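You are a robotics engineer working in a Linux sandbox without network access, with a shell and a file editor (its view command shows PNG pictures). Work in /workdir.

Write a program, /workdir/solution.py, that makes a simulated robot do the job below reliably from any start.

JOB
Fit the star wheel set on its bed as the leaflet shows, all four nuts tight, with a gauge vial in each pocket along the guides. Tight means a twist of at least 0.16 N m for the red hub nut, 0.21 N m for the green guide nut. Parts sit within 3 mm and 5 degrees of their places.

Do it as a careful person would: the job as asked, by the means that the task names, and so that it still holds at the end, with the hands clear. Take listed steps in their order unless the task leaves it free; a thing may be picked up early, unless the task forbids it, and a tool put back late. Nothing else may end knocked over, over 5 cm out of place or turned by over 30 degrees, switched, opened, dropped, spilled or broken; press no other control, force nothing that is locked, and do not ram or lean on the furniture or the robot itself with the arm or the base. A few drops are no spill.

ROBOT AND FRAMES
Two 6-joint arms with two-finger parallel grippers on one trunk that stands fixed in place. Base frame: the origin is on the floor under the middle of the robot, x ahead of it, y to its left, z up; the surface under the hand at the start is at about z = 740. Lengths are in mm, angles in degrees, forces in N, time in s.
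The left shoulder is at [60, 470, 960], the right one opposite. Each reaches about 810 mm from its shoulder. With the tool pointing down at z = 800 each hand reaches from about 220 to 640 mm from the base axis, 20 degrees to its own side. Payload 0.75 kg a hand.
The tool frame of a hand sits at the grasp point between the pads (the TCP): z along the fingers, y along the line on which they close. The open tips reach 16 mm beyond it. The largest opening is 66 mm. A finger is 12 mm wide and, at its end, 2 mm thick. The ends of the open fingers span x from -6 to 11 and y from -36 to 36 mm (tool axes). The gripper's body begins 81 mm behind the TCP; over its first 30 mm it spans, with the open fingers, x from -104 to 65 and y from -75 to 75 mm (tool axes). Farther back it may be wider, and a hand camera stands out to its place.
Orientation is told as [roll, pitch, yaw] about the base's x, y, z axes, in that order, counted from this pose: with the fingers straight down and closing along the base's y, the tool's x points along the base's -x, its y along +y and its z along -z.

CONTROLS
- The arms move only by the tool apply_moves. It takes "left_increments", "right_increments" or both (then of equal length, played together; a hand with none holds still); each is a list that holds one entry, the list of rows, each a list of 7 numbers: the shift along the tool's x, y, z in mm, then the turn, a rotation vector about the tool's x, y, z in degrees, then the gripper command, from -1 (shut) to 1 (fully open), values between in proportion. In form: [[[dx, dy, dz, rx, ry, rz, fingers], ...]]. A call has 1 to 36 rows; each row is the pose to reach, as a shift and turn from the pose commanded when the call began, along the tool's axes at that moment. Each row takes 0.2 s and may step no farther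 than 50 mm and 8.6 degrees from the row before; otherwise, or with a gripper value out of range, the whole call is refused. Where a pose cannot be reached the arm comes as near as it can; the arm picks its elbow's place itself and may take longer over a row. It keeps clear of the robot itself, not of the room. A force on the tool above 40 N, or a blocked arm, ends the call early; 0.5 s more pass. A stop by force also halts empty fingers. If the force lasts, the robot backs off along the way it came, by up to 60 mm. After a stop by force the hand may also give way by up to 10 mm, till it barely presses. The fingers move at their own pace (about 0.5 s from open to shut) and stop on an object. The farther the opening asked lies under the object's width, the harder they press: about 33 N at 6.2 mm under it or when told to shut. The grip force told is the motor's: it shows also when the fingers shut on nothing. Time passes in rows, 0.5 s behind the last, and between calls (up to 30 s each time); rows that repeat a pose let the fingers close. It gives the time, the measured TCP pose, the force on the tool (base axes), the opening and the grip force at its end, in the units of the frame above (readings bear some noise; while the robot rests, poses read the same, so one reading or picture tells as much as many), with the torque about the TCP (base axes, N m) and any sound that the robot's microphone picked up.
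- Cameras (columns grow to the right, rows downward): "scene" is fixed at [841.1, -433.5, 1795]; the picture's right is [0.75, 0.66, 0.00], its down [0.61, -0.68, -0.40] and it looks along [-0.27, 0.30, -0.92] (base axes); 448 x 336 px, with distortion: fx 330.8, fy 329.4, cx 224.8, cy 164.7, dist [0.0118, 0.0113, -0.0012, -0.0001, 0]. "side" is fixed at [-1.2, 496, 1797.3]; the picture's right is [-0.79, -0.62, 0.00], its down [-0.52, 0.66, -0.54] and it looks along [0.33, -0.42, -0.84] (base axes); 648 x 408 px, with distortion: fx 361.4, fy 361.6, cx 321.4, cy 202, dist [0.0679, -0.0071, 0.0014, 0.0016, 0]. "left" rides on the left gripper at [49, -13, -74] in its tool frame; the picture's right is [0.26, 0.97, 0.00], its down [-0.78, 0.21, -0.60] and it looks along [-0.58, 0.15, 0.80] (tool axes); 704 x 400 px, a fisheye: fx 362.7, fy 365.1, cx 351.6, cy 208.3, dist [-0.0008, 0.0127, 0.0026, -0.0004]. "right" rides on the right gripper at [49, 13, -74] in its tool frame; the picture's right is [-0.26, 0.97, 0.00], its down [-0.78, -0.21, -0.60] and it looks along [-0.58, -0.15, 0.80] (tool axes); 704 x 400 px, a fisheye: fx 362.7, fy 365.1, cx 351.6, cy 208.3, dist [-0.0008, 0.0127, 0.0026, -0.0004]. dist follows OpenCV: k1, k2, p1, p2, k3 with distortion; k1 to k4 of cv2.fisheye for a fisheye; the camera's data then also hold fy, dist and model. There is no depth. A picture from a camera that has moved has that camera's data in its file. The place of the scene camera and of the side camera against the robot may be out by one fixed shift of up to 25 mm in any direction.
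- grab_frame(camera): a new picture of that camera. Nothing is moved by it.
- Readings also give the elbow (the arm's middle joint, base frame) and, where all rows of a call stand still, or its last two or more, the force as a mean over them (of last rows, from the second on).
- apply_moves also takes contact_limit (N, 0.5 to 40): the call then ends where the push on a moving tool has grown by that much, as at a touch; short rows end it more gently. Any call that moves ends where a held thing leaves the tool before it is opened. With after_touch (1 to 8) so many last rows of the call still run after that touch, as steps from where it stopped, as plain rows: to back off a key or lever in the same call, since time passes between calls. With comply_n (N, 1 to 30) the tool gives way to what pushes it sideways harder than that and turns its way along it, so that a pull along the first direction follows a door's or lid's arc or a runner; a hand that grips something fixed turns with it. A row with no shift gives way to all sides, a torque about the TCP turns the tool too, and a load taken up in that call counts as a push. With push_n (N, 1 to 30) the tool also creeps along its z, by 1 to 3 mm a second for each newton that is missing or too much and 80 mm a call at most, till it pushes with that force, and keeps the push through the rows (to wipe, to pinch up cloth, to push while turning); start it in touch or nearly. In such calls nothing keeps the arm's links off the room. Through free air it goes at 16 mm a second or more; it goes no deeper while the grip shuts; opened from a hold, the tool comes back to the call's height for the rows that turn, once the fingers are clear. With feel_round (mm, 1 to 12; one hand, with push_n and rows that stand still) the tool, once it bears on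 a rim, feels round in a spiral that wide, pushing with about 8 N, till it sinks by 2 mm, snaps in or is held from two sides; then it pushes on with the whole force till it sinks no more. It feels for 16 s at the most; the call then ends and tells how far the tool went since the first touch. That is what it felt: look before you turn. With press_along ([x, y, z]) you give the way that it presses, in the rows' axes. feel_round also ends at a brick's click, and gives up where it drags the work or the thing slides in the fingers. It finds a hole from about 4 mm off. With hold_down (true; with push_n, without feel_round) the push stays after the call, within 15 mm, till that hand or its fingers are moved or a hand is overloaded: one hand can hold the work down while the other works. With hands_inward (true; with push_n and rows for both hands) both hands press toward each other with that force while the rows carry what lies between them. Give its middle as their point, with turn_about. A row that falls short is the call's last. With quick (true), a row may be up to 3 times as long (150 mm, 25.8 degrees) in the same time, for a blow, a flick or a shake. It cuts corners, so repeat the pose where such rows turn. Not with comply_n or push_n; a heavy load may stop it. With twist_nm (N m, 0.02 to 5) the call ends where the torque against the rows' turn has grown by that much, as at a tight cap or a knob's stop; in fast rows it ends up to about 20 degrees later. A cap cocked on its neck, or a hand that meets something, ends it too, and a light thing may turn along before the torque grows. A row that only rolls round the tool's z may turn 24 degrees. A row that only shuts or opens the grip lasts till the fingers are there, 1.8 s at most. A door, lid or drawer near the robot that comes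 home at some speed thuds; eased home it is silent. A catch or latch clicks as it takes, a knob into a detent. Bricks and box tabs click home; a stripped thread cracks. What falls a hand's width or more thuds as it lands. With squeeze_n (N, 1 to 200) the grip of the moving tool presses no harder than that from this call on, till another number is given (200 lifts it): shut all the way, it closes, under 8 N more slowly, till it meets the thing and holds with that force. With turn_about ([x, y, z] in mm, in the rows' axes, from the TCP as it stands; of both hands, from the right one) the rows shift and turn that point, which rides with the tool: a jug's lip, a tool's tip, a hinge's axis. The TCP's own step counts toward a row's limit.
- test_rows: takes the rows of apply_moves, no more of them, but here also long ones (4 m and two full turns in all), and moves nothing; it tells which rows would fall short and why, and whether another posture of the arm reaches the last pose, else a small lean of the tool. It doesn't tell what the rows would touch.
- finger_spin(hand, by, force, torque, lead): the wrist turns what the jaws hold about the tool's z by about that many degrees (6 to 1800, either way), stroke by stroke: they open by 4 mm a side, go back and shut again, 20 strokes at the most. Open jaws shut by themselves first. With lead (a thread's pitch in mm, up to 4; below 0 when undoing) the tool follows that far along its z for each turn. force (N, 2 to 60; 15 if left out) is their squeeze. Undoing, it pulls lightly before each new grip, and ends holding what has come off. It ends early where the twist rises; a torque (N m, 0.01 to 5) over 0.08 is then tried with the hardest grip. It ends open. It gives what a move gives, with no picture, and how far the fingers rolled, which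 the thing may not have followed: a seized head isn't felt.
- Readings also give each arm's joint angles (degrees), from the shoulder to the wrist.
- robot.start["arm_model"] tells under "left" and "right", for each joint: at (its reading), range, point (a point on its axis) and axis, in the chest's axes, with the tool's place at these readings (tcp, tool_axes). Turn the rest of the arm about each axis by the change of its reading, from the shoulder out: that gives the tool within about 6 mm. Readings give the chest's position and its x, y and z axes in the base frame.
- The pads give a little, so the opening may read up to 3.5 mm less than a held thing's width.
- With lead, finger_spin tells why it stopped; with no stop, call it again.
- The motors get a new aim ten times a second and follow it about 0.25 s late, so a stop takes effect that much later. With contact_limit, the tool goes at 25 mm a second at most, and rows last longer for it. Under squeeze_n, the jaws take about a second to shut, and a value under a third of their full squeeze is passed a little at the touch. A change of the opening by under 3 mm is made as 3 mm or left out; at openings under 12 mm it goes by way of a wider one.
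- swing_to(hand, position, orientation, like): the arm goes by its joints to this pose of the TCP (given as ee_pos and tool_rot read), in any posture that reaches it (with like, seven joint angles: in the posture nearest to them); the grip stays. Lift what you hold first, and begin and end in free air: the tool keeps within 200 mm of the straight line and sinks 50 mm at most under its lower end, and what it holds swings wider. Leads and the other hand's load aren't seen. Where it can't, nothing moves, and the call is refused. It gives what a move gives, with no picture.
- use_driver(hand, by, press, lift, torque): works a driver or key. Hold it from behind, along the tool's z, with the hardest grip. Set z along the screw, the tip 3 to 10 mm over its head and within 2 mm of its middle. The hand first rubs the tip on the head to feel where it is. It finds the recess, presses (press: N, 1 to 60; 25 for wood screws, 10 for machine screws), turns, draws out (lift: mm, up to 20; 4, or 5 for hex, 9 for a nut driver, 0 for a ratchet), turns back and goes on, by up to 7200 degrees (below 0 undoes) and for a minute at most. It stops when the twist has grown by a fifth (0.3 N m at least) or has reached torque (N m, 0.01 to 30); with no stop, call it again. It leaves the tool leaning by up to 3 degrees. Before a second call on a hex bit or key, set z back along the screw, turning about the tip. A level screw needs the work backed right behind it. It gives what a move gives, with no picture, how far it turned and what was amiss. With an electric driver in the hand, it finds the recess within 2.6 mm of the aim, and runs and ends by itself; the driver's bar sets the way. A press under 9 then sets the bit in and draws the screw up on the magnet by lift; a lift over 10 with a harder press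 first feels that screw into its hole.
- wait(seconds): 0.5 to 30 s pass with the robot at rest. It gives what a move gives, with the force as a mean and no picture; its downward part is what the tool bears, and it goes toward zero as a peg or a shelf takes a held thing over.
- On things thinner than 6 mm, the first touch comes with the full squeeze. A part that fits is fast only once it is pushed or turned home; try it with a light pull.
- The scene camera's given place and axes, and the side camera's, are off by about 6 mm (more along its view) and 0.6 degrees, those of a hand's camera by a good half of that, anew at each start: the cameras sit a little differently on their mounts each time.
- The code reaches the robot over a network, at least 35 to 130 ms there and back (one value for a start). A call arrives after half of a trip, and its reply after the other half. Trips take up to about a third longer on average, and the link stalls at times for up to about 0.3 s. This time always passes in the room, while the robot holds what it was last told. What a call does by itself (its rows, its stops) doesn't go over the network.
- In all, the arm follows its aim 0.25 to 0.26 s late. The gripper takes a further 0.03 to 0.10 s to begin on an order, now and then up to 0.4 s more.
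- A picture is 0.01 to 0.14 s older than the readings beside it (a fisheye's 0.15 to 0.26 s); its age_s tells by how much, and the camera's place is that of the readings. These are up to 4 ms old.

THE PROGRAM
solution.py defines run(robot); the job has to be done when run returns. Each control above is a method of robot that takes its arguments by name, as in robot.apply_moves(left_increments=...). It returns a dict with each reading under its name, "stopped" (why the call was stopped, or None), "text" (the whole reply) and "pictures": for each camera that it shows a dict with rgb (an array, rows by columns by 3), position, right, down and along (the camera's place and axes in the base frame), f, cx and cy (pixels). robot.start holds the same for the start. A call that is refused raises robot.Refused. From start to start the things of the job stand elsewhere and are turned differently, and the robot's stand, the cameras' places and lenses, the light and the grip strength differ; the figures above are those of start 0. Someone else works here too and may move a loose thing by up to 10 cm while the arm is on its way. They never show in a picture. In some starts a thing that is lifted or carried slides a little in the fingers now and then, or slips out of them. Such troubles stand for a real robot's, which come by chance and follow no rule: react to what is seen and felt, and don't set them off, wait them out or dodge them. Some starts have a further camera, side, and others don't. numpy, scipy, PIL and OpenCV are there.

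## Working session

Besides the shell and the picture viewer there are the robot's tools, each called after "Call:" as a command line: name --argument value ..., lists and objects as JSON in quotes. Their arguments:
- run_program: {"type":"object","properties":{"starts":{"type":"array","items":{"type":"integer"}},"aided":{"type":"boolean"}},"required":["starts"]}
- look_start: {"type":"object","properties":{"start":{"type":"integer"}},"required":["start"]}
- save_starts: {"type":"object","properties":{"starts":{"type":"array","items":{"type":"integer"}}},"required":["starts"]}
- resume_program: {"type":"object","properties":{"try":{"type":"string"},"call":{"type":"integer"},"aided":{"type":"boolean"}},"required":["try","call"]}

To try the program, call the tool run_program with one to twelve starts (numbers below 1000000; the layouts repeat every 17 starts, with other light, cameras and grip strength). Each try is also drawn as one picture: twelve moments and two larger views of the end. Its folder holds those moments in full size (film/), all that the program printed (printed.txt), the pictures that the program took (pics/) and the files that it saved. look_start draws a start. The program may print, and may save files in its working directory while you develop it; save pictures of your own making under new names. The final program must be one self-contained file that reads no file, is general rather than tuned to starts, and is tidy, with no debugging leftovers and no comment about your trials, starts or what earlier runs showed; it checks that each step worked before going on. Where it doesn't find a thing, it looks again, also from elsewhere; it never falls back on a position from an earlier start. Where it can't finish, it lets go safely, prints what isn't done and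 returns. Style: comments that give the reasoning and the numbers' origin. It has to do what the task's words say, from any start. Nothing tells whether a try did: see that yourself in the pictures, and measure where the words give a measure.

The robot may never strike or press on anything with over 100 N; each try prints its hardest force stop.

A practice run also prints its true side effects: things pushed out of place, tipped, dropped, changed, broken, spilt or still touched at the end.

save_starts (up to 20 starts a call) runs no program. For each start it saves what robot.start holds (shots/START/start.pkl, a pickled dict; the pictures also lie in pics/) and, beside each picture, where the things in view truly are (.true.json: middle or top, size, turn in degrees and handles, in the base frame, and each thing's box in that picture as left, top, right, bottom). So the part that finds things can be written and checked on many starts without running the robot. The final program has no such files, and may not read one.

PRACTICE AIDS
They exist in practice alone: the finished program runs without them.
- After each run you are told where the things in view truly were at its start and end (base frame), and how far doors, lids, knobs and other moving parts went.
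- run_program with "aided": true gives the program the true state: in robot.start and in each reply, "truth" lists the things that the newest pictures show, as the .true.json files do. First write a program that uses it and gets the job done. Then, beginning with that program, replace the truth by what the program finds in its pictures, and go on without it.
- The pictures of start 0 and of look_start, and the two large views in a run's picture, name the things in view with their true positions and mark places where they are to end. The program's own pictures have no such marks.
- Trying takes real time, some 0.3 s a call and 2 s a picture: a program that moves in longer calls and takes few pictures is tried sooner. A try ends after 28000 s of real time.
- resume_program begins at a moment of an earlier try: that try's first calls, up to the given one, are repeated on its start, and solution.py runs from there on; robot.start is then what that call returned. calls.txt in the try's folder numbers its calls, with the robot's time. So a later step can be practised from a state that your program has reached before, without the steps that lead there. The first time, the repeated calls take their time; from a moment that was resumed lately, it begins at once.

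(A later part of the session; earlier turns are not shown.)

```bash
cd /workdir; ls; ls src dev tools runs; wc -l src/*; cat src/00_head.py src/10_geometry.py src/20_shapes.py
```

```text
dev
old
pics
runs
shots
solution.py
src
start0
tools
view
dev:
base0.py
base1.py
bedfits.pkl
beds.pkl
e1.py
e2.py
e3.py
e4.py
e5.py
kin.py
lib.py
mounts.pkl
t.py
t2.py
t3.py
t4.py
t5.py
t6.py
t7.py
t8.py
t9.py

runs:
002_start1
003_start0
004_start0
005_start0
006_start0
007_start0
008_start0
009_start1
009_start2
009_start3
010_start1

src:
00_head.py
10_geometry.py
20_shapes.py
30_vision.py
40_parts.py
45_kinematics.py
50_belief.py
60_arm.py

tools:
build.py
cam.py
o.py
sheet.py
v.py
   12 src/00_head.py
   87 src/10_geometry.py
  109 src/20_shapes.py
  171 src/30_vision.py
   78 src/40_parts.py
   50 src/45_kinematics.py
   90 src/50_belief.py
  142 src/60_arm.py
  739 total
"""Fits the star wheel set on its bed."""
import math
from collections import namedtuple
from functools import cached_property

import cv2
import numpy as np
from scipy.ndimage import maximum_filter1d
from scipy.optimize import lsq_linear
from scipy.spatial.transform import Rotation


# ---------------------------------------------------------------------------------------------
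# Frames.  A pose is a 4 x 4 matrix, lengths are in mm and angles in degrees.
# ---------------------------------------------------------------------------------------------

X, Y, Z = np.eye(3)
TOOL_DOWN = np.diag([-1.0, 1.0, -1.0])  # the tool's axes at roll = pitch = yaw = 0


def turn(vector):
    return Rotation.from_rotvec(vector, degrees=True).as_matrix()


def turn_of(matrix):
    return Rotation.from_matrix(matrix).as_rotvec(degrees=True)


def about(axis, angle):
    """The turn about the x (0), y (1) or z (2) axis."""
    c, s = math.cos(math.radians(angle)), math.sin(math.radians(angle))
    i, j = (axis + 1) % 3, (axis + 2) % 3
    matrix = np.eye(3)
    matrix[i, i], matrix[i, j], matrix[j, i], matrix[j, j] = c, -s, s, c
    return matrix


def pose(place=(0, 0, 0), axes=None):
    frame = np.eye(4)
    frame[:3, 3] = place
    if axes is not None:
        frame[:3, :3] = axes
    return frame


def upright(x, y, z, yaw=0.0):
    return pose((x, y, z), about(2, yaw))


def inverse(frame):
    return pose(-frame[:3, :3].T @ frame[:3, 3], frame[:3, :3].T)


def moved(frame, points):
    return np.asarray(points, float) @ frame[:3, :3].T + frame[:3, 3]


def shifted(frame, by):
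    return pose(frame[:3, 3] + by, frame[:3, :3])


def nudge(six):
    """The pose of a shift (first three numbers) and a rotation vector (last three)."""
    return pose(six[:3], turn(six[3:]))


def gap(goal, now):
    """The shift and the turn, in the outer frame's axes, that lead from one pose to another."""
    return np.r_[goal[:3, 3] - now[:3, 3], turn_of(goal[:3, :3] @ now[:3, :3].T)]


def yaw_of(frame):
    return math.degrees(math.atan2(frame[1, 0] - frame[0, 1], frame[0, 0] + frame[1, 1]))


def tilt_of(frame):
    return math.degrees(math.acos(np.clip(frame[2, 2], -1, 1)))


def bearing(vector):
    return math.degrees(math.atan2(vector[1], vector[0]))


def heading(angle):
    return about(2, angle)[:, 0]


def wrap(angle, period=360.0):
    return (angle + period / 2) % period - period / 2


def unit(vectors):
    return vectors / (np.linalg.norm(vectors, axis=-1, keepdims=True) + 1e-12)


def length(vector):
    return float(np.linalg.norm(vector))


# ---------------------------------------------------------------------------------------------
# Solids: their edges as a camera sees them, and what they hide.
# ---------------------------------------------------------------------------------------------

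def arc(radius, start=0.0, end=360.0, middle=(0, 0), count=48):
    angles = np.radians(np.linspace(start, end, count, endpoint=abs(end - start) < 360))
    return np.c_[np.cos(angles), np.sin(angles)] * radius + middle


def box(x0, x1, y0, y1):
    return np.array([(x0, y0), (x1, y0), (x1, y1), (x0, y1)], float)


def level(outline, z):
    return np.c_[outline, np.full(len(outline), z)]


def wall(rings, spacing):
    """Samples of the edges of a wall through rising rings: point, step, both faces' normals."""
    rings = np.array(rings)
    ahead = np.roll(rings, -1, 1)
    faces = unit(np.cross(ahead[:-1] + ahead[1:] - rings[:-1] - rings[1:], rings[1:] + ahead[1:] - rings[:-1] - ahead[:-1]))
    cap = np.tile(Z, (1, rings.shape[1], 1))
    capped = np.concatenate([-cap, faces, cap])
    around = np.concatenate([rings, ahead - rings, capped[:-1], capped[1:]], 2).reshape(-1, 12)
    upward = np.concatenate([rings[:-1], rings[1:] - rings[:-1], np.roll(faces, 1, 1), faces], 2).reshape(-1, 12)
    edges = np.vstack([around, upward])
    counts = np.ceil(np.linalg.norm(edges[:, 3:6], axis=1) / spacing).astype(int)
    samples = np.repeat(edges, counts, 0)
    samples[:, 3:6] /= np.repeat(counts, counts)[:, None]
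    samples[:, :3] += samples[:, 3:6] * (np.concatenate([np.arange(n) for n in counts]) + 0.5)[:, None]
    return samples


class Solid:
    """An anticlockwise outline, scaled along z by a profile of (scale, z), with upright holes."""

    CELL = 0.25  # of the raster that tells how far a point lies from the outline
    RIM = 40  # that raster's border, in cells

    def __init__(self, outline, profile, holes=(), at=(0, 0), spacing=1.0):
        self.at = np.array([*at, 0.0])
        self.scales, self.heights = np.array(profile, float).T
        self.size = self.scales.max()
        walls = [wall([level(outline * scale, z) for scale, z in profile], spacing)]
        walls += [wall([level(hole[::-1], z) for z in self.heights[[0, -1]]], spacing) for hole in holes]
        self.edges = np.vstack(walls)
        self.edges[:, :3] += self.at
        self.low = np.r_[outline.min(0) * self.size, self.heights[0]]
        self.high = np.r_[outline.max(0) * self.size, self.heights[-1]]
        self.corner = self.low[:2] - self.RIM * self.CELL
        cells = ((self.high[:2] - self.low[:2]) / self.CELL).astype(int) + 2 * self.RIM
        mask = np.zeros(cells[::-1], np.uint8)
        for k, line in enumerate([outline * self.size, *holes]):
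            cv2.fillPoly(mask, [np.round((line - self.corner) / self.CELL * 16).astype(np.int32)], int(k == 0), shift=4)
        self.field = self.CELL * (cv2.distanceTransform(1 - mask, cv2.DIST_L2, 5) - cv2.distanceTransform(mask, cv2.DIST_L2, 5))

    def distance(self, points):
        """About how far points lie outside the solid (below 0: inside)."""
        points = points - self.at
        scale = np.interp(points[..., 2], self.heights, self.scales) / self.size
        cell = (points[..., :2] / scale[..., None] - self.corner) / self.CELL
        kept = np.clip(cell, 0, np.array(self.field.shape[::-1]) - 1)
        index = (kept + 0.5).astype(int)
        aside = scale * (self.field[index[..., 1], index[..., 0]] + self.CELL * np.linalg.norm(cell - kept, axis=-1))
        above = np.maximum(self.heights[0] - points[..., 2], points[..., 2] - self.heights[-1])
        return np.where((aside > 0) & (above > 0), np.hypot(aside, above), np.maximum(aside, above))

    def hides(self, eye, points):
        """Whether the solid lies between the eye and each point."""
        way = eye - points
        safe = np.where(np.abs(way) < 1e-9, 1e-9, way)
        ends = np.stack([(self.low + self.at - points) / safe, (self.high + self.at - points) / safe])
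        enter, leave = np.maximum(ends.min(0).max(1), 0), np.minimum(ends.max(0).min(1), 1)
        hidden = enter < leave
        if hidden.any():
            steps = np.linspace(enter[hidden], leave[hidden], 20, axis=1)[..., None]
            hidden[hidden] = (self.distance(points[hidden, None] + way[hidden, None] * steps) < -0.5).any(1)
        return hidden


def lathe(profile, bore=None, at=(0, 0)):
    """A turned solid from (radius, z) pairs."""
    return Solid(arc(1.0), profile, [arc(bore, count=32)] if bore else [], at)


class Shape:
    """A rigid thing made of solids, its origin in the middle of its underside."""

    SHARP = math.cos(math.radians(50))  # flatter creases show too faintly to be relied on

    def __init__(self, *solids):
        self.solids = solids
        self.edges = np.vstack([solid.edges for solid in solids])
        self.sharp = (self.edges[:, 6:9] * self.edges[:, 9:12]).sum(1) < self.SHARP

    def contours(self, eye):
        """Points and steps of the outlines and creases that face the eye."""
        sight = eye - self.edges[:, :3]
        first, second = (self.edges[:, 6:9] * sight).sum(1) > 0, (self.edges[:, 9:12] * sight).sum(1) > 0
        return self.edges[(first != second) | (self.sharp & first), :6]

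    def hides(self, eye, points):
        return np.any([solid.hides(eye, points) for solid in self.solids], 0)

    def distance(self, points):
        return np.min([solid.distance(points) for solid in self.solids], 0)
```

```bash
cd /workdir; cat src/30_vision.py src/40_parts.py
```

```text
# ---------------------------------------------------------------------------------------------
# Pictures, and fitting known shapes to their edges.
# ---------------------------------------------------------------------------------------------

class View:
    """One picture with its lens.  Points are given in the camera's own frame."""

    BINS = 8  # of the edges' directions

    def __init__(self, picture):
        self.rgb = picture["rgb"]
        self.focal = np.array([picture["f"], picture.get("fy", picture["f"])])
        self.centre = np.array([picture["cx"], picture["cy"]])
        self.dist = np.array(picture.get("dist", np.zeros(5)), float)
        self.fisheye = picture.get("model") == "fisheye"
        self.told = pose(picture["position"], Rotation.from_matrix(np.array([picture[k] for k in ("right", "down", "along")]).T).as_matrix())
        self.size = np.array(self.rgb.shape[1::-1])
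        self.blind = np.zeros(self.rgb.shape[:2], bool)  # where the hand's own fingers are
        self.smooth = cv2.GaussianBlur(self.rgb.astype(np.float32), (0, 0), 0.8)

    def pixels(self, points):
        k = self.dist
        if self.fisheye:
            off = np.hypot(points[..., 0], points[..., 1]) + 1e-9
            angle = np.arctan2(off, points[..., 2])
            bent = angle * np.polyval([k[3], k[2], k[1], k[0], 1], np.minimum(angle, 1.4) ** 2)
            return self.centre + self.focal * points[..., :2] * (bent / off)[..., None]
        x, y = (points[..., i] / np.maximum(points[..., 2], 1e-6) for i in (0, 1))
        r2 = x * x + y * y
        gain = np.polyval([k[4], k[1], k[0], 1], np.minimum(r2, 3))
        return self.centre + self.focal * np.stack([x * gain + 2 * k[2] * x * y + k[3] * (r2 + 2 * x * x),
                                                    y * gain + 2 * k[3] * x * y + k[2] * (r2 + 2 * y * y)], -1)

    def rays(self, pixels):
        pixels = np.array(pixels, float).reshape(-1, 1, 2)
        lens = np.array([[self.focal[0], 0, self.centre[0]], [0, self.focal[1], self.centre[1]], [0, 0, 1]])
        flat = (cv2.fisheye if self.fisheye else cv2).undistortPoints(pixels, lens, self.dist)[:, 0]
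        return unit(np.c_[flat, np.ones(len(flat))])

    def open_at(self, pixels, margin=3):
        """Whether pixels lie in the picture and clear of the fingers."""
        inside = ((pixels >= margin) & (pixels < self.size - 1 - margin)).all(-1)
        return inside & ~self.at(self.blind, pixels)

    def at(self, image, pixels):
        index = np.clip(np.round(pixels), 0, self.size - 1).astype(int)
        return image[index[..., 1], index[..., 0]]

    @cached_property
    def slopes(self):
        return [cv2.Sobel(self.smooth, cv2.CV_32F, dx, 1 - dx, scale=1 / 8) for dx in (1, 0)]

    @cached_property
    def grain(self):
        """The slope that noise alone gives: most of a picture is plain table and wall."""
        return max(0.35, float(np.median(np.sqrt((self.slopes[0] ** 2 + self.slopes[1] ** 2).mean(2))[~self.blind])))

    @cached_property
    def edge_maps(self):
        """For each direction, how near an edge of that direction is, less the clutter around."""
        gx, gy = self.slopes
        xx, yy, xy = (cv2.GaussianBlur(m.mean(2), (0, 0), 0.7) for m in (gx * gx, gy * gy, gx * gy))
        angle, strength = 0.5 * np.arctan2(2 * xy, xx - yy), np.sqrt(np.hypot(xx - yy, 2 * xy))
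        v, u = np.indices(angle.shape, np.float32)
        ridge = (strength > 2 * self.grain) & ~self.blind
        for side in (-1, 1):
            ridge &= strength >= cv2.remap(strength, u + side * np.cos(angle), v + side * np.sin(angle), cv2.INTER_LINEAR)
        maps = []
        for k in range(self.BINS):
            chosen = ridge & (np.abs(wrap(angle - k * np.pi / self.BINS, np.pi)) < np.pi / self.BINS)
            near = np.exp(-cv2.distanceTransform((~chosen).astype(np.uint8), cv2.DIST_L2, 3) ** 2 / (2 * 2.5 ** 2))
            maps.append(near - cv2.blur(near, (25, 25)))
        return np.array(maps)

    def edges_across(self, pixels, normals, reach):
        """Offsets and weights of the edges met along each normal within reach pixels."""
        offsets = np.arange(-reach - 1, reach + 1.1, 0.5)
        spots = (pixels[:, None] + normals[:, None] * offsets[:, None]).astype(np.float32)
        tangents = (normals[:, ::-1] * (-1, 1)).astype(np.float32)[:, None]
        gx, gy = (sum(cv2.remap(slope, spots + side * tangents, None, cv2.INTER_CUBIC, borderMode=cv2.BORDER_REPLICATE)
                      for side in (-1.5, 0, 1.5)) / 3 for slope in self.slopes)
        nx, ny = normals[:, 0, None, None], normals[:, 1, None, None]
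        across, along = np.sqrt(((gx * nx + gy * ny) ** 2).mean(2)), np.sqrt(((gy * nx - gx * ny) ** 2).mean(2))
        before, here, after = across[:, :-2], across[:, 1:-1], across[:, 2:]
        peak = (here > before) & (here >= after) & (along[:, 1:-1] < 0.6 * here) & self.open_at(spots[:, 1:-1], 2)
        place = offsets[1:-1] + 0.25 * (before - after) / np.minimum(before - 2 * here + after, -1e-6) * peak
        # Faint edges count nearly as much as strong ones once they stand out of the grain, but
        # the halo of a strong edge right beside them does not.
        weight = peak * here ** 2 / (here ** 2 + (2.5 * self.grain) ** 2) * np.sqrt(here / (maximum_filter1d(here, 13, axis=1) + 1e-6))
        best = np.argsort(-weight, 1)[:, :6]
        return np.take_along_axis(place, best, 1), np.take_along_axis(weight, best, 1)


Fit = namedtuple("Fit", "pose state information score share seen")


def sighted(view, shape, frame, blockers=(), most=700):
    """The visible contour of a shape with this pose in the camera: points and steps, in its axes."""
    found = shape.contours(inverse(frame)[:3, 3])
    points = moved(frame, found[:, :3])
    found = found[view.open_at(view.pixels(points)) & (points[:, 2] > 10)]
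    if len(found):
        # One sample in two pixels of contour is all the picture holds.
        ends = [view.pixels(moved(frame, found[:, :3] + k * found[:, 3:])) for k in (0, 1)]
        run = np.cumsum(np.linalg.norm(ends[1] - ends[0], axis=1))
        found = found[np.unique((run / max(2.0, run[-1] / (1.5 * most))).astype(int), return_index=True)[1]]
    for blocker, place in [(shape, frame), *blockers]:
        found = found[~blocker.hides(inverse(place)[:3, 3], moved(inverse(place) @ frame, found[:, :3]))]
    return found[:, :3], found[:, 3:]


def fit(view, shape, guess, root, blockers=()):
    """Fits a shape to the picture's edges; None where too little of it is in view.

    guess is its pose in the camera, and may be off by nudge(root @ state) for a state of six
    standard normal numbers.  The result holds the pose, that state with its information matrix,
    a score, the share of the contour that lies on edges, and the number of samples.
    """
    def placed(state):
        return guess @ nudge(root @ state)

    def linear(state, points, steps):
        pixels = view.pixels(moved(placed(state), points))
        normals = unit(view.pixels(moved(placed(state), points + 0.1 * steps)) - pixels)[:, ::-1] * (-1, 1)
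        flow = np.stack([view.pixels(moved(placed(state + 0.01 * e), points)) - pixels for e in np.eye(6)], -1) / 0.01
        return pixels, normals, flow

    def refine(state, contour, widths):
        pixels, normals, flow = linear(state, *contour)
        slope = (flow * normals[..., None]).sum(1)
        offsets, weights = view.edges_across(pixels, normals, math.ceil(2.2 * widths[0]))
        step = np.zeros(6)
        for width in widths:
            for _ in range(4):
                # Each sample is drawn to the edges near it; 0.15 stands for "no edge here".
                pull = weights * np.exp(-0.5 * ((offsets - (slope @ step)[:, None]) / width) ** 2)
                trust = pull.sum(1) / (pull.sum(1) + 0.15)
                target = (pull * offsets).sum(1) / (pull.sum(1) + 1e-9)
                # Neighbouring samples err alike, so each counts for a fifth.
                weighted = slope.T * (0.2 * trust / width ** 2)
                information = weighted @ slope + np.eye(6)
                step = np.linalg.solve(information, weighted @ target - state)
        support = (weights * np.exp(-0.5 * (offsets - (slope @ step)[:, None]) ** 2)).max(1)
        state = state + step
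        return Fit(placed(state), state, information, 0.2 * support.sum() - 0.15 * state @ state, support.mean(), len(support))

    starts = [np.zeros(6)]
    contour = sighted(view, shape, guess, blockers)
    if len(contour[0]) < 15:
        return None
    pixels, normals, flow = linear(starts[0], *contour)
    search = int(min(90, 3 * np.linalg.norm(flow.mean(0), 2)))
    if search > 5:
        # Too far for the edges to draw it in: the best shifts of the whole contour are tried too.
        grid = np.arange(-search, search + 1, 2)
        shifts = np.stack(np.meshgrid(grid, grid), -1)
        bins = np.round(np.arctan2(normals[:, 1], normals[:, 0]) / np.pi * view.BINS).astype(int) % view.BINS
        spots = np.clip(np.round(pixels).astype(int) + shifts[:, :, None], 0, view.size - 1)
        votes = view.edge_maps[bins, spots[..., 1], spots[..., 0]].sum(-1)
        peaks = np.argwhere(votes == cv2.dilate(votes, np.ones((3, 3))))
        peaks = peaks[np.argsort(-votes[tuple(peaks.T)])[:3 + search // 20]]
        flow = flow.reshape(-1, 6)
        solve = np.linalg.solve(flow.T @ flow / len(pixels) + 4 * np.eye(6), flow.T / len(pixels))
        starts += [solve @ np.tile(shifts[tuple(peak)], len(pixels)) for peak in peaks]
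    found = max((refine(refine(state, contour, (4.0, 3.0)).state, contour, (2.5, 1.8, 1.2)) for state in starts), key=lambda f: f.score)
    for widths in ((2.0, 1.4, 1.0), (1.0, 0.8)):
        contour = sighted(view, shape, found.pose, blockers)
        if len(contour[0]) < 15:
            return None
        found = refine(found.state, contour, widths)
    return found


# ---------------------------------------------------------------------------------------------
# The set and the hand.  All sizes are measured on them in pictures of the hand cameras.
# ---------------------------------------------------------------------------------------------

TABLE = 740.0
PLATE = 10.0  # the bed's thickness
# The bed's frame lies on the plate under the shaft, x toward the middle post.
POSTS = [88 * heading(angle) for angle in (0, 90, -90)]
POST_TOP, SHAFT_TOP = 59.2, 72.0
BED = Shape(Solid(box(-80.2, 114.6, -120, 120), [(1, -10.8), (1, -0.5)]),
            Solid(box(-1, 1, -1, 1), [(7, 0), (7, 47.6), (4.3, 55)]),
            lathe([(3.2, 55), (3.2, SHAFT_TOP)]),
            *(lathe(profile, at=post[:2]) for post in POSTS for profile in ([(10, 0), (10, 12)], [(4, 12), (4, POST_TOP)])))


def wheel_shape():
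    """A disc of radius 64 with eight pockets of radius 16 on radius 58, a boss and a square hole."""
    lip = math.degrees(math.acos((64 ** 2 + 58 ** 2 - 16 ** 2) / (2 * 64 * 58)))
    mouth = math.degrees(math.acos((16 ** 2 + 58 ** 2 - 64 ** 2) / (2 * 16 * 58)))
    outline = []
    for angle in np.arange(22.5, 360, 45):
        outline += [arc(64, angle - 45 + lip, angle - lip, count=4)[:-1],
                    arc(16, angle + 180 + mouth, angle + 180 - mouth, 58 * heading(angle)[:2], 15)[:-1]]
    square = [box(-7.4, 7.4, -7.4, 7.4)]
    return Shape(Solid(np.vstack(outline), [(1, 0), (1, 10)], square), Solid(arc(22), [(1, 10), (1, 22)], square))


def nut_shape(radius, lobes):
    """A knob with six lobes, the first along x, on a round foot."""
    outline = arc(1, count=72) * (1 + lobes * np.cos(np.arange(72) * np.pi / 6))[:, None]
    return Shape(lathe([(11, 0), (11, 9)]), Solid(outline, [(radius, 9), (radius, 22.6), (radius - 1.6, 26)]),
                 lathe([(7, 26), (7, 26.2)]))


WHEEL = wheel_shape()
GUIDE = Shape(Solid(np.vstack([arc(100, -99, 99, count=60), arc(74, 99, -99, count=60)]), [(1, 0), (1, 10)],
                    [arc(4.5, middle=post[:2], count=24) for post in POSTS]))
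COLLAR = Shape(lathe([(21, 0), (21, 12)], bore=10.7))
SPACER = Shape(lathe([(10, 0), (10, 12)], bore=4.5))
RED_NUT, GREEN_NUT = nut_shape(20.2, 0.06), nut_shape(13.7, 0.07)
VIAL = Shape(lathe([(14, 0), (15, 1.5), (15, 42), (13.6, 48.7), (8.4, 52.7), (8.4, 58.5)]), lathe([(9.8, 58.5), (9.8, 62)]))

# Cuts through a finger from its root to its tip: z, then x from and to, then y from and to,
# counted outward from half the opening.
FINGER = np.array([(-81, -29, 14, 9, 24), (-67, -29, 26.5, 7.8, 22.7), (-60, -27, 30, 7.1, 22.6), (-53, -25, 29.5, 6.5, 22.4),
                   (-46, -22.6, 25, 5.8, 22.4), (-38, -19.9, 19.8, 5.1, 22.4), (15.3, -1.7, 8.3, 0.25, 2)])


def finger_rings(opening, side):
    return np.array([level(box(x0, x1, *sorted(side * (opening / 2 + np.array([y0, y1])))), z) for z, x0, x1, y0, y1 in FINGER])


class FingerTips:
    """The outlines of the fingers' wedges, in the form that fit takes."""

    def __init__(self, opening):
        edges = np.vstack([wall(finger_rings(opening, side)[-2:], 0.5) for side in (-1, 1)])
        self.edges, self.sharp = edges[edges[:, 2] > -30], False

    contours = Shape.contours

    @staticmethod
    def hides(eye, points):
        return np.zeros(len(points), bool)


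def finger_mask(view, tool, opening):
    """The pixels that the fingers cover, the tool's pose being given in the camera."""
    mask = np.zeros(view.blind.shape, np.uint8)
    for side in (-1, 1):
        rings = finger_rings(opening, side)
        rings = np.concatenate([rings[:-2], np.linspace(rings[-2], rings[-1], 8)])
        for pair in zip(rings, rings[1:]):
            rim = np.linspace(pair, np.roll(pair, 1, 1), 5).reshape(-1, 3)
            cv2.fillConvexPoly(mask, cv2.convexHull(np.round(view.pixels(moved(tool, rim))).astype(np.int32)), 1)
    return cv2.dilate(mask, cv2.getStructuringElement(cv2.MORPH_ELLIPSE, (7, 7))) > 0
```

```bash
cd /workdir; cat src/45_kinematics.py src/50_belief.py src/60_arm.py; cat tools/build.py; cat dev/lib.py; cat tools/v.py
```

```text
# ---------------------------------------------------------------------------------------------
# An arm's links, from robot.start["arm_model"].  Its six angles are those of the waist, the
# shoulder, the elbow, the forearm's roll, the wrist's bend and the wrist's roll.
# ---------------------------------------------------------------------------------------------

UPPER_ARM = np.array([59.55, 0.0, 300.0])
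FOREARM, HAND = 300.0, 199.74
LOWEST, HIGHEST = np.array([-175, -104, 2, -175, -105, -175.0]), np.array([175, 70, 178, 175, 126, 175.0])


def links(angles):
    """The joints' points and axes, and the tool's pose, all from the shoulder."""
    waist = about(2, angles[0])
    elbow = waist @ about(1, angles[1]) @ UPPER_ARM
    forearm = waist @ about(1, angles[1] + angles[2] - 90)
    wrist = elbow + FOREARM * forearm[:, 0]
    rolled = forearm @ about(0, angles[3])
    hand = rolled @ about(1, angles[4]) @ about(0, angles[5])
    return (np.array([0 * Z, 0 * Z, elbow, wrist, wrist, wrist]),
            np.array([Z, waist[:, 1], waist[:, 1], forearm[:, 0], rolled[:, 1], hand[:, 0]]),
            pose(wrist + HAND * hand[:, 0], hand @ about(1, 90)))


def rates(angles, point):
    """How a point on the tool shifts and turns for a degree of each joint (6 x 6)."""
    points, axes, _ = links(angles)
    return np.c_[np.radians(np.cross(axes, point - points)), axes].T


def angles_for(tool):
    """The angles that put the tool there, elbow up and forearm rolled the least; None if too far."""
    wrist = tool[:3, 3] - HAND * tool[:3, 2]
    span, upper = length(wrist), length(UPPER_ARM)
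    if not 150 < span < upper + FOREARM:
        return None
    crank = math.degrees(math.atan2(UPPER_ARM[0], UPPER_ARM[2]))
    lift = math.degrees(math.acos((span ** 2 + upper ** 2 - FOREARM ** 2) / (2 * upper * span)) + math.asin(wrist[2] / span))
    bend = math.degrees(math.acos((span ** 2 - upper ** 2 - FOREARM ** 2) / (2 * upper * FOREARM)))
    waist, shoulder, elbow = bearing(wrist), 90 - crank - lift, bend + crank
    rest = (about(2, waist) @ about(1, shoulder + elbow - 90)).T @ tool[:3, :3] @ about(1, -90)
    side = 1 if rest[2, 0] <= 0 else -1
    return np.array([waist, shoulder, elbow, bearing(side * np.array([-rest[2, 0], rest[1, 0]])),
                     side * math.degrees(math.acos(np.clip(rest[0, 0], -1, 1))), bearing(side * rest[0, [2, 1]])])


def tool_axes(azimuth, lean):
    """The fingers point along azimuth, lean away from straight down, and close level."""
    return about(2, azimuth) @ about(1, -lean) @ TOOL_DOWN


# ---------------------------------------------------------------------------------------------
# What is believed: a tree of frames (arms, cameras, bed, parts) under one Kalman filter.  The
# joints read some degrees off, so every sighting corrects the arm as well as the thing seen.
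# ---------------------------------------------------------------------------------------------

class Belief:
    # No sighting is better than the shapes are known: mm, then degrees.
    FLOOR = np.array([0.1, 0.1, 0.1, 0.05, 0.05, 0.05])

    def __init__(self):
        self.frames = []
        self.cover = np.zeros((0, 0))  # the covariance of all frames' errors, six numbers each

    def enrol(self, frame):
        self.frames.append(frame)
        self.cover = np.pad(self.cover, (0, 6))
        return slice(len(self.cover) - 6, len(self.cover))

    def slopes(self, camera, thing):
        """How each error of the belief shows in the thing's pose as the camera sees it."""
        slopes, place = np.zeros((6, len(self.cover))), thing.pose()
        for frame, sign in ((thing, 1), (camera, -1)):
            while frame:
                slopes[:, frame.slot] += sign * frame.effect(place)
                frame = frame.parent
        return slopes

    def root(self, slopes):
        return np.linalg.cholesky(slopes @ self.cover @ slopes.T + np.diag(self.FLOOR ** 2))

    def adopt(self, slopes, found):
        """Takes in a fit that was made with these slopes' root."""
        gain = np.linalg.solve(self.root(slopes), slopes @ self.cover).T
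        self.cover = self.cover - gain @ (np.eye(6) - np.linalg.inv(found.information)) @ gain.T
        change = gain @ found.state
        for frame in self.frames:
            frame.correct(change[frame.slot])


class Frame:
    """A pose on a parent frame (None: the room), unsure by sigma along and about its own axes."""

    def __init__(self, belief, parent, local, sigma):
        self.belief, self.slot = belief, belief.enrol(self)
        self.parent, self.local = parent, local
        self.doubt(sigma, kept=0)

    def pose(self):
        return self.parent.pose() @ self.local if self.parent else self.local

    def put(self, parent, place, sigma):
        """Hangs the frame on another parent; place is its pose in the room."""
        self.parent, self.local = parent, inverse(parent.pose()) @ place if parent else place
        self.doubt(sigma, kept=0)

    def doubt(self, sigma, kept=1.0):
        """Keeps this share of the frame's error so far, and adds a new one."""
        cover = self.belief.cover
        cover[self.slot] *= kept
        cover[:, self.slot] *= kept
        cover[self.slot, self.slot] += np.diag(np.square(sigma))

    def effect(self, place):
        """How this frame's error shifts and turns a pose that rides on it, in that pose's axes."""
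        relative = inverse(place) @ self.pose()
        axes, arm = relative[:3, :3], relative[:3, 3]
        return np.block([[axes, np.radians(np.cross(arm, axes.T)).T], [0 * axes, axes]])

    def correct(self, error):
        self.local = self.local @ nudge(error)


class Joints(Frame):
    """An arm's links.  Their error is the six amounts by which the joints read too little."""

    def __init__(self, belief, base, sigma):
        self.read, self.offsets = np.zeros(6), np.zeros(6)
        super().__init__(belief, base, None, sigma)

    def pose(self, read=None):
        return self.parent.pose() @ links((self.read if read is None else read) + self.offsets)[2]

    def effect(self, place):
        place = inverse(self.parent.pose()) @ place
        return np.kron(np.eye(2), place[:3, :3].T) @ rates(self.read + self.offsets, place[:3, 3])

    def correct(self, error):
        self.offsets = self.offsets + error


# ---------------------------------------------------------------------------------------------
# Moving an arm.  Goals are joint readings, so that each joint's friction can be allowed for.
# ---------------------------------------------------------------------------------------------

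OPEN = 66.0


class Arm:
    # Command less reading at which each joint comes to rest after turning up or down: friction,
    # and in the shoulder and the elbow the arm's weight.
    LAG_UP = np.array([0.14, -0.45, 0.1, 0.15, 0.1, 0.2])
    LAG_DOWN = np.array([-0.13, -2.85, -0.7, -0.18, -0.37, -0.2])
    SLACK = np.array([0.02, 0.08, 0.06, 0.15, 0.08, 0.15])  # smaller turns aren't tried
    # What the offsets don't explain; it changes over about 20 degrees of joint travel.
    WANDER = np.array([0.6, 0.6, 0.6, 0.2, 0.2, 0.2])

    def __init__(self, robot, belief, side):
        self.robot, self.side = robot, side
        self.sign = 1 if side == "left" else -1
        self.signs = np.array([-1, 1, 1, -1, 1, -1]) if side == "left" else np.ones(6)
        self.shoulder = pose((60, 470 * self.sign, 960))
        self.base = Frame(belief, None, self.shoulder, (4, 4, 2, 0.4, 0.4, 0.2))
        self.joints = Joints(belief, self.base, (1, 0.5, 0.6, 2.5, 2, 3.5))
        self.tool = Frame(belief, self.joints, pose(), self.WANDER)
        self.take(robot.start)
        mount = inverse(self.shoulder @ links(self.read)[2]) @ View(robot.start["pictures"][side]).told
        self.camera = Frame(belief, self.tool, mount, (3.5, 3.5, 5, 0.35, 0.35, 0.35))
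        self.command, self.grip = self.read, OPEN
        self.in_step = False  # whether self.command is what the robot counts rows from
        self.held = None

    @property
    def read(self):
        return self.joints.read

    def take(self, reply):
        """Notes a reply's readings."""
        reading = {key[len(self.side) + 1:]: value for key, value in reply.items() if key.startswith(self.side + "_")}
        self.opening, self.force, self.torque = reading["width"], np.array(reading["wrist_force"]), np.array(reading["torque"])
        # The angles are told to a tenth of a degree, a millimetre at the hand; the pose is finer.
        angles = np.delete(reading["joint angles"], 2) * self.signs
        tool = links(angles)[2]
        told = inverse(self.shoulder) @ pose(reading["ee_pos"], Rotation.from_euler("xyz", reading["tool_rot"], degrees=True).as_matrix() @ TOOL_DOWN)
        angles = angles + np.linalg.lstsq(np.vstack([rates(angles, tool[:3, 3]), np.eye(6)]), np.r_[gap(told, tool), np.zeros(6)])[0]
        kept = math.exp(-np.abs(angles - self.read).max() / 20)
        self.tool.local = nudge(kept * gap(self.tool.local, pose()))
        self.tool.doubt(self.WANDER * math.sqrt(1 - kept ** 2), kept)
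        self.joints.read = angles

    def tool_at(self, read):
        return self.joints.pose(read) @ self.tool.local

    def reading_for(self, tool):
        """The joint readings at which the tool truly has this pose; None if it is too far."""
        angles = angles_for(inverse(self.base.pose()) @ tool @ inverse(self.tool.local))
        return None if angles is None else angles - self.joints.offsets

    def _commands(self, path, trim=False):
        """The commands that take the joints along a path of readings."""
        at, command = self.read, self.command
        up, down = self.LAG_UP, self.LAG_DOWN
        if trim:  # a joint that has stuck at a greater lag needs that lag again
            up, down = np.maximum(up, command - at), np.minimum(down, command - at)
        for goal in path:
            moving = np.abs(goal - at) > self.SLACK
            command = np.where(moving, goal + np.where(goal > at, up, down), command)
            command = np.clip(command, LOWEST + 0.05, HIGHEST - 0.05)
            at = np.where(moving, goal, at)
            yield command

    def _swing(self, command):
        tool = self.shoulder @ links(command)[2]
        rot = Rotation.from_matrix(tool[:3, :3] @ TOOL_DOWN).as_euler("xyz", degrees=True)
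        self.take(self.robot.swing_to(hand=self.side, position=tool[:3, 3].tolist(), orientation=rot.tolist(),
                                      like=np.insert(command * self.signs, 2, 0).tolist()))
        self.command, self.in_step = command, True

    def swing(self, goal):
        """Goes to these readings by the joints."""
        self._swing(next(self._commands([goal])))

    def play(self, commands, grips=None, **limits):
        """Runs through joint commands, one row each unless that would be too long a step."""
        if not self.in_step:
            self._swing(np.clip(self.read + (self.LAG_UP + self.LAG_DOWN) / 2, LOWEST + 0.05, HIGHEST - 0.05))
        rows, before = [], self.command
        for command, grip in zip(commands, grips or [self.grip] * len(commands)):
            step = gap(links(command)[2], links(before)[2])
            count = 1 + int(max(length(step[:3]) / 40, length(step[3:]) / 7, np.abs(command - before).max() / 15))
            rows += [(between, grip) for between in np.linspace(before, command, count + 1)[1:]]
            before = command
        for first in range(0, len(rows), 36):
            back = inverse(links(self.command)[2])
            call = [[*gap(back @ links(command)[2], pose()).tolist(), float(np.clip(2 * grip / OPEN - 1, -1, 1))]
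                    for command, grip in rows[first:first + 36]]
            reply = self.robot.apply_moves(**{self.side + "_increments": [call]}, **limits)
            self.take(reply)
            self.command, self.grip = rows[first + len(call) - 1]
            if reply["stopped"] or "out of reach" in reply["text"]:
                self.in_step = False
                return reply["stopped"]
        return None

    def follow(self, path, trim=False, **limits):
        """Goes along a path of joint readings."""
        return self.play(list(self._commands(path, trim)), **limits)

    def set_grip(self, opening, **limits):
        return self.play([self.command] * 3, [opening] * 3, **limits)

    def rest(self, seconds=0.5):
        self.take(self.robot.wait(seconds=seconds))

    def look(self):
        """A picture, taken once the arm has settled, since it is older than the readings."""
        self.rest()
        view = View(self.robot.grab_frame(camera=self.side)["pictures"][self.side])
        view.blind = finger_mask(view, inverse(self.camera.local), self.opening)
        return view

    def solve(self, goal, point, seed, looseness):
        """The readings near seed that bring the tool nearest to a pose.

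        looseness tells what counts alike: shifts of a point of the tool sideways and upward, turns
        about the level and the upright axes, and the shoulder's turn.
        """
        sideways, upward, tilt, yaw, shoulder = looseness
        weights = 1 / np.array([sideways, sideways, upward, tilt, tilt, yaw])
        stay = 1 / np.array([20, shoulder, 20, 20, 20, 20])
        base = self.base.pose()
        goal, read = goal @ pose(point), seed.copy()
        for _ in range(12):
            now = self.tool_at(read) @ pose(point)
            slopes = np.kron(np.eye(2), base[:3, :3]) @ rates(read + self.joints.offsets, moved(inverse(base), now[:3, 3]))
            step = lsq_linear(np.vstack([slopes * weights[:, None], np.diag(stay)]), np.r_[gap(goal, now) * weights, (seed - read) * stay],
                              (np.maximum(LOWEST - read, -10), np.minimum(HIGHEST - self.LAG_UP - read, 10).clip(0)), method="bvls").x
            read = read + step
            if np.abs(step).max() < 0.01:
                break
        return read
import sys,glob
# build.py [dev files...]: src/*.py followed by the given files -> solution.py
open('/workdir/solution.py','w').write(''.join(open(f).read() for f in sorted(glob.glob('/workdir/src/[0-9]*.py'))+sys.argv[1:]))
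import glob,pickle,sys,time
for f in sorted(glob.glob('/workdir/src/[0-9]*.py')): exec(compile(open(f).read(),f,'exec'))
np.set_printoptions(precision=2,suppress=True,linewidth=200)
def draw(view,things,blockers=(),sc=2,col=(0,255,255),im=None,most=3000):
    if im is None:
        im=cv2.resize(view.rgb[...,::-1],None,fx=sc,fy=sc,interpolation=cv2.INTER_CUBIC).copy()
        m=cv2.resize(view.blind.astype(np.uint8),None,fx=sc,fy=sc,interpolation=cv2.INTER_NEAREST)>0; im[m,2]=np.maximum(im[m,2],70)
    if things:
        p,_=sighted(view,things,blockers,most)
        for u,v in view.pixels(p): cv2.circle(im,(int(((u+.5)*sc-.5)*16),int(((v+.5)*sc-.5)*16)),10,col,-1,cv2.LINE_AA,4)
    return im
def sheet(ims,cols,name='view/a.png',flip=True,labels=None):
    ims=[(i[::-1,::-1] if flip else i).copy() for i in ims]
    for k,i in enumerate(ims): cv2.putText(i,str(labels[k] if labels else k),(5,20),0,0.6,(0,255,0),2)
    h=max(i.shape[0] for i in ims); w=max(i.shape[1] for i in ims)
    ims=[cv2.copyMakeBorder(i,0,h-i.shape[0],0,w-i.shape[1],0) for i in ims]
    while len(ims)%cols: ims.append(ims[0]*0)
    cv2.imwrite(name,np.vstack([np.hstack(ims[i:i+cols]) for i in range(0,len(ims),cols)]))
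from scipy.spatial import cKDTree
def darkview(pic):
    v=View(pic); v.blind=cv2.dilate((v.smooth.max(2)<62).astype(np.uint8),np.ones((7,7)))>0; return v
def shapefit(make,G,free,views,poses,sig,rounds=4,extra=None,gs=None,verbose=True,widths=None):
    """make(G)->list of (shape, pose); joint fit of dimensions and poses"""
    G=dict(G); G0=dict(G); poses=list(poses); P0=list(poses)
    for it in range(rounds):
        width=(widths or [2.5,2,1.5,1,1,.8,.8,.8,.8,.8])[it]
        base=make(G); var=[make({**G,k:G[k]+0.1}) for k in free]
        n=len(free); H=np.zeros((n+6*len(views),)*2); b=np.zeros(len(H)); sh=[]
        for i,(v,T) in enumerate(zip(views,poses)):
            p,st=sighted(v,[(s,T@f) for s,f in base],most=2500)
            px=v.pixels(p); nr=unit(v.pixels(p+.1*st)-px)[:,::-1]*(-1,1)
            off,w=v.edges_across(px,nr,int(3*width)+1); pull=w*np.exp(-.5*(off/width)**2); tr=pull.sum(1)/(pull.sum(1)+.15); tg=(pull*off).sum(1)/(pull.sum(1)+1e-9)
            sh.append((w*np.exp(-.5*off**2)).max(1).mean())
            J=np.zeros((len(p),len(H))); po=moved(inverse(T),p); so=unit(st@T[:3,:3])
            for k,th in enumerate(var):
                c=np.vstack([np.c_[moved(f,e[:,:3]),e[:,3:]@f[:3,:3].T] for s,f in th for e in [s.contours(inverse(T@f)[:3,3])]]); t=unit(c[:,3:])
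                feat=lambda P,t: np.c_[P,2*(t[:,[0,1,2,0,0,1]]*t[:,[0,1,2,1,2,2]])]
                j=cKDTree(feat(c[:,:3],t)).query(feat(po,so))[1]; d=c[j,:3]-po; d-=t[j]*(d*t[j]).sum(1)[:,None]; d[np.linalg.norm(d,axis=1)>.45]=0
                J[:,k]=((v.pixels(moved(T,po+d))-px)*nr).sum(1)/.1
            for k in range(6): J[:,n+6*i+k]=((v.pixels(moved(T@nudge(.01*np.eye(6)[k]),po))-px)*nr).sum(1)/.01
            W=J.T*(tr*.2/width**2); H+=W@J; b+=W@tg
            s=slice(n+6*i,n+6*i+6); H[s,s]+=np.diag(1/np.array(sig)**2); b[s]-=gap(inverse(P0[i])@T,np.eye(4))/np.array(sig)**2
        for k,name in enumerate(free): s=(gs or {}).get(name,3.); H[k,k]+=1/s**2; b[k]-=(G[name]-G0[name])/s**2
        x=np.linalg.solve(H,b); sd=np.sqrt(np.diag(np.linalg.inv(H)))
        for k,name in enumerate(free): G[name]+=x[k]
        poses=[T@nudge(x[n+6*i:n+6*i+6]) for i,T in enumerate(poses)]
    if verbose: print(' '.join(f"{k}={G[k]:.2f}({sd[i]:.2f})" for i,k in enumerate(free)),'share',np.array(sh))
    return G,poses
import sys,cv2,numpy as np
# usage: v.py out scale cols files...  (hand pictures are turned upright)
out,sc,cols=sys.argv[1],float(sys.argv[2]),int(sys.argv[3])
ims=[]
for f in sys.argv[4:]:
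    crop=None
    if '@' in f: f,c=f.split('@'); crop=[int(x) for x in c.split(',')]
    im=cv2.imread(f)
    if im.shape[:2]==(400,704): im=im[::-1,::-1]
    if crop: im=im[crop[1]:crop[3],crop[0]:crop[2]]
    im=cv2.resize(im,None,fx=sc,fy=sc,interpolation=cv2.INTER_CUBIC).copy()
    cv2.putText(im,f.split('/')[-1],(5,15),0,0.5,(0,255,255),1)
    ims.append(im)
h=max(i.shape[0] for i in ims); w=max(i.shape[1] for i in ims)
ims=[cv2.copyMakeBorder(i,0,h-i.shape[0],0,w-i.shape[1],0) for i in ims]
while len(ims)%cols: ims.append(ims[0]*0)
cv2.imwrite(out,np.vstack([np.hstack(ims[i:i+cols]) for i in range(0,len(ims),cols)]))
```

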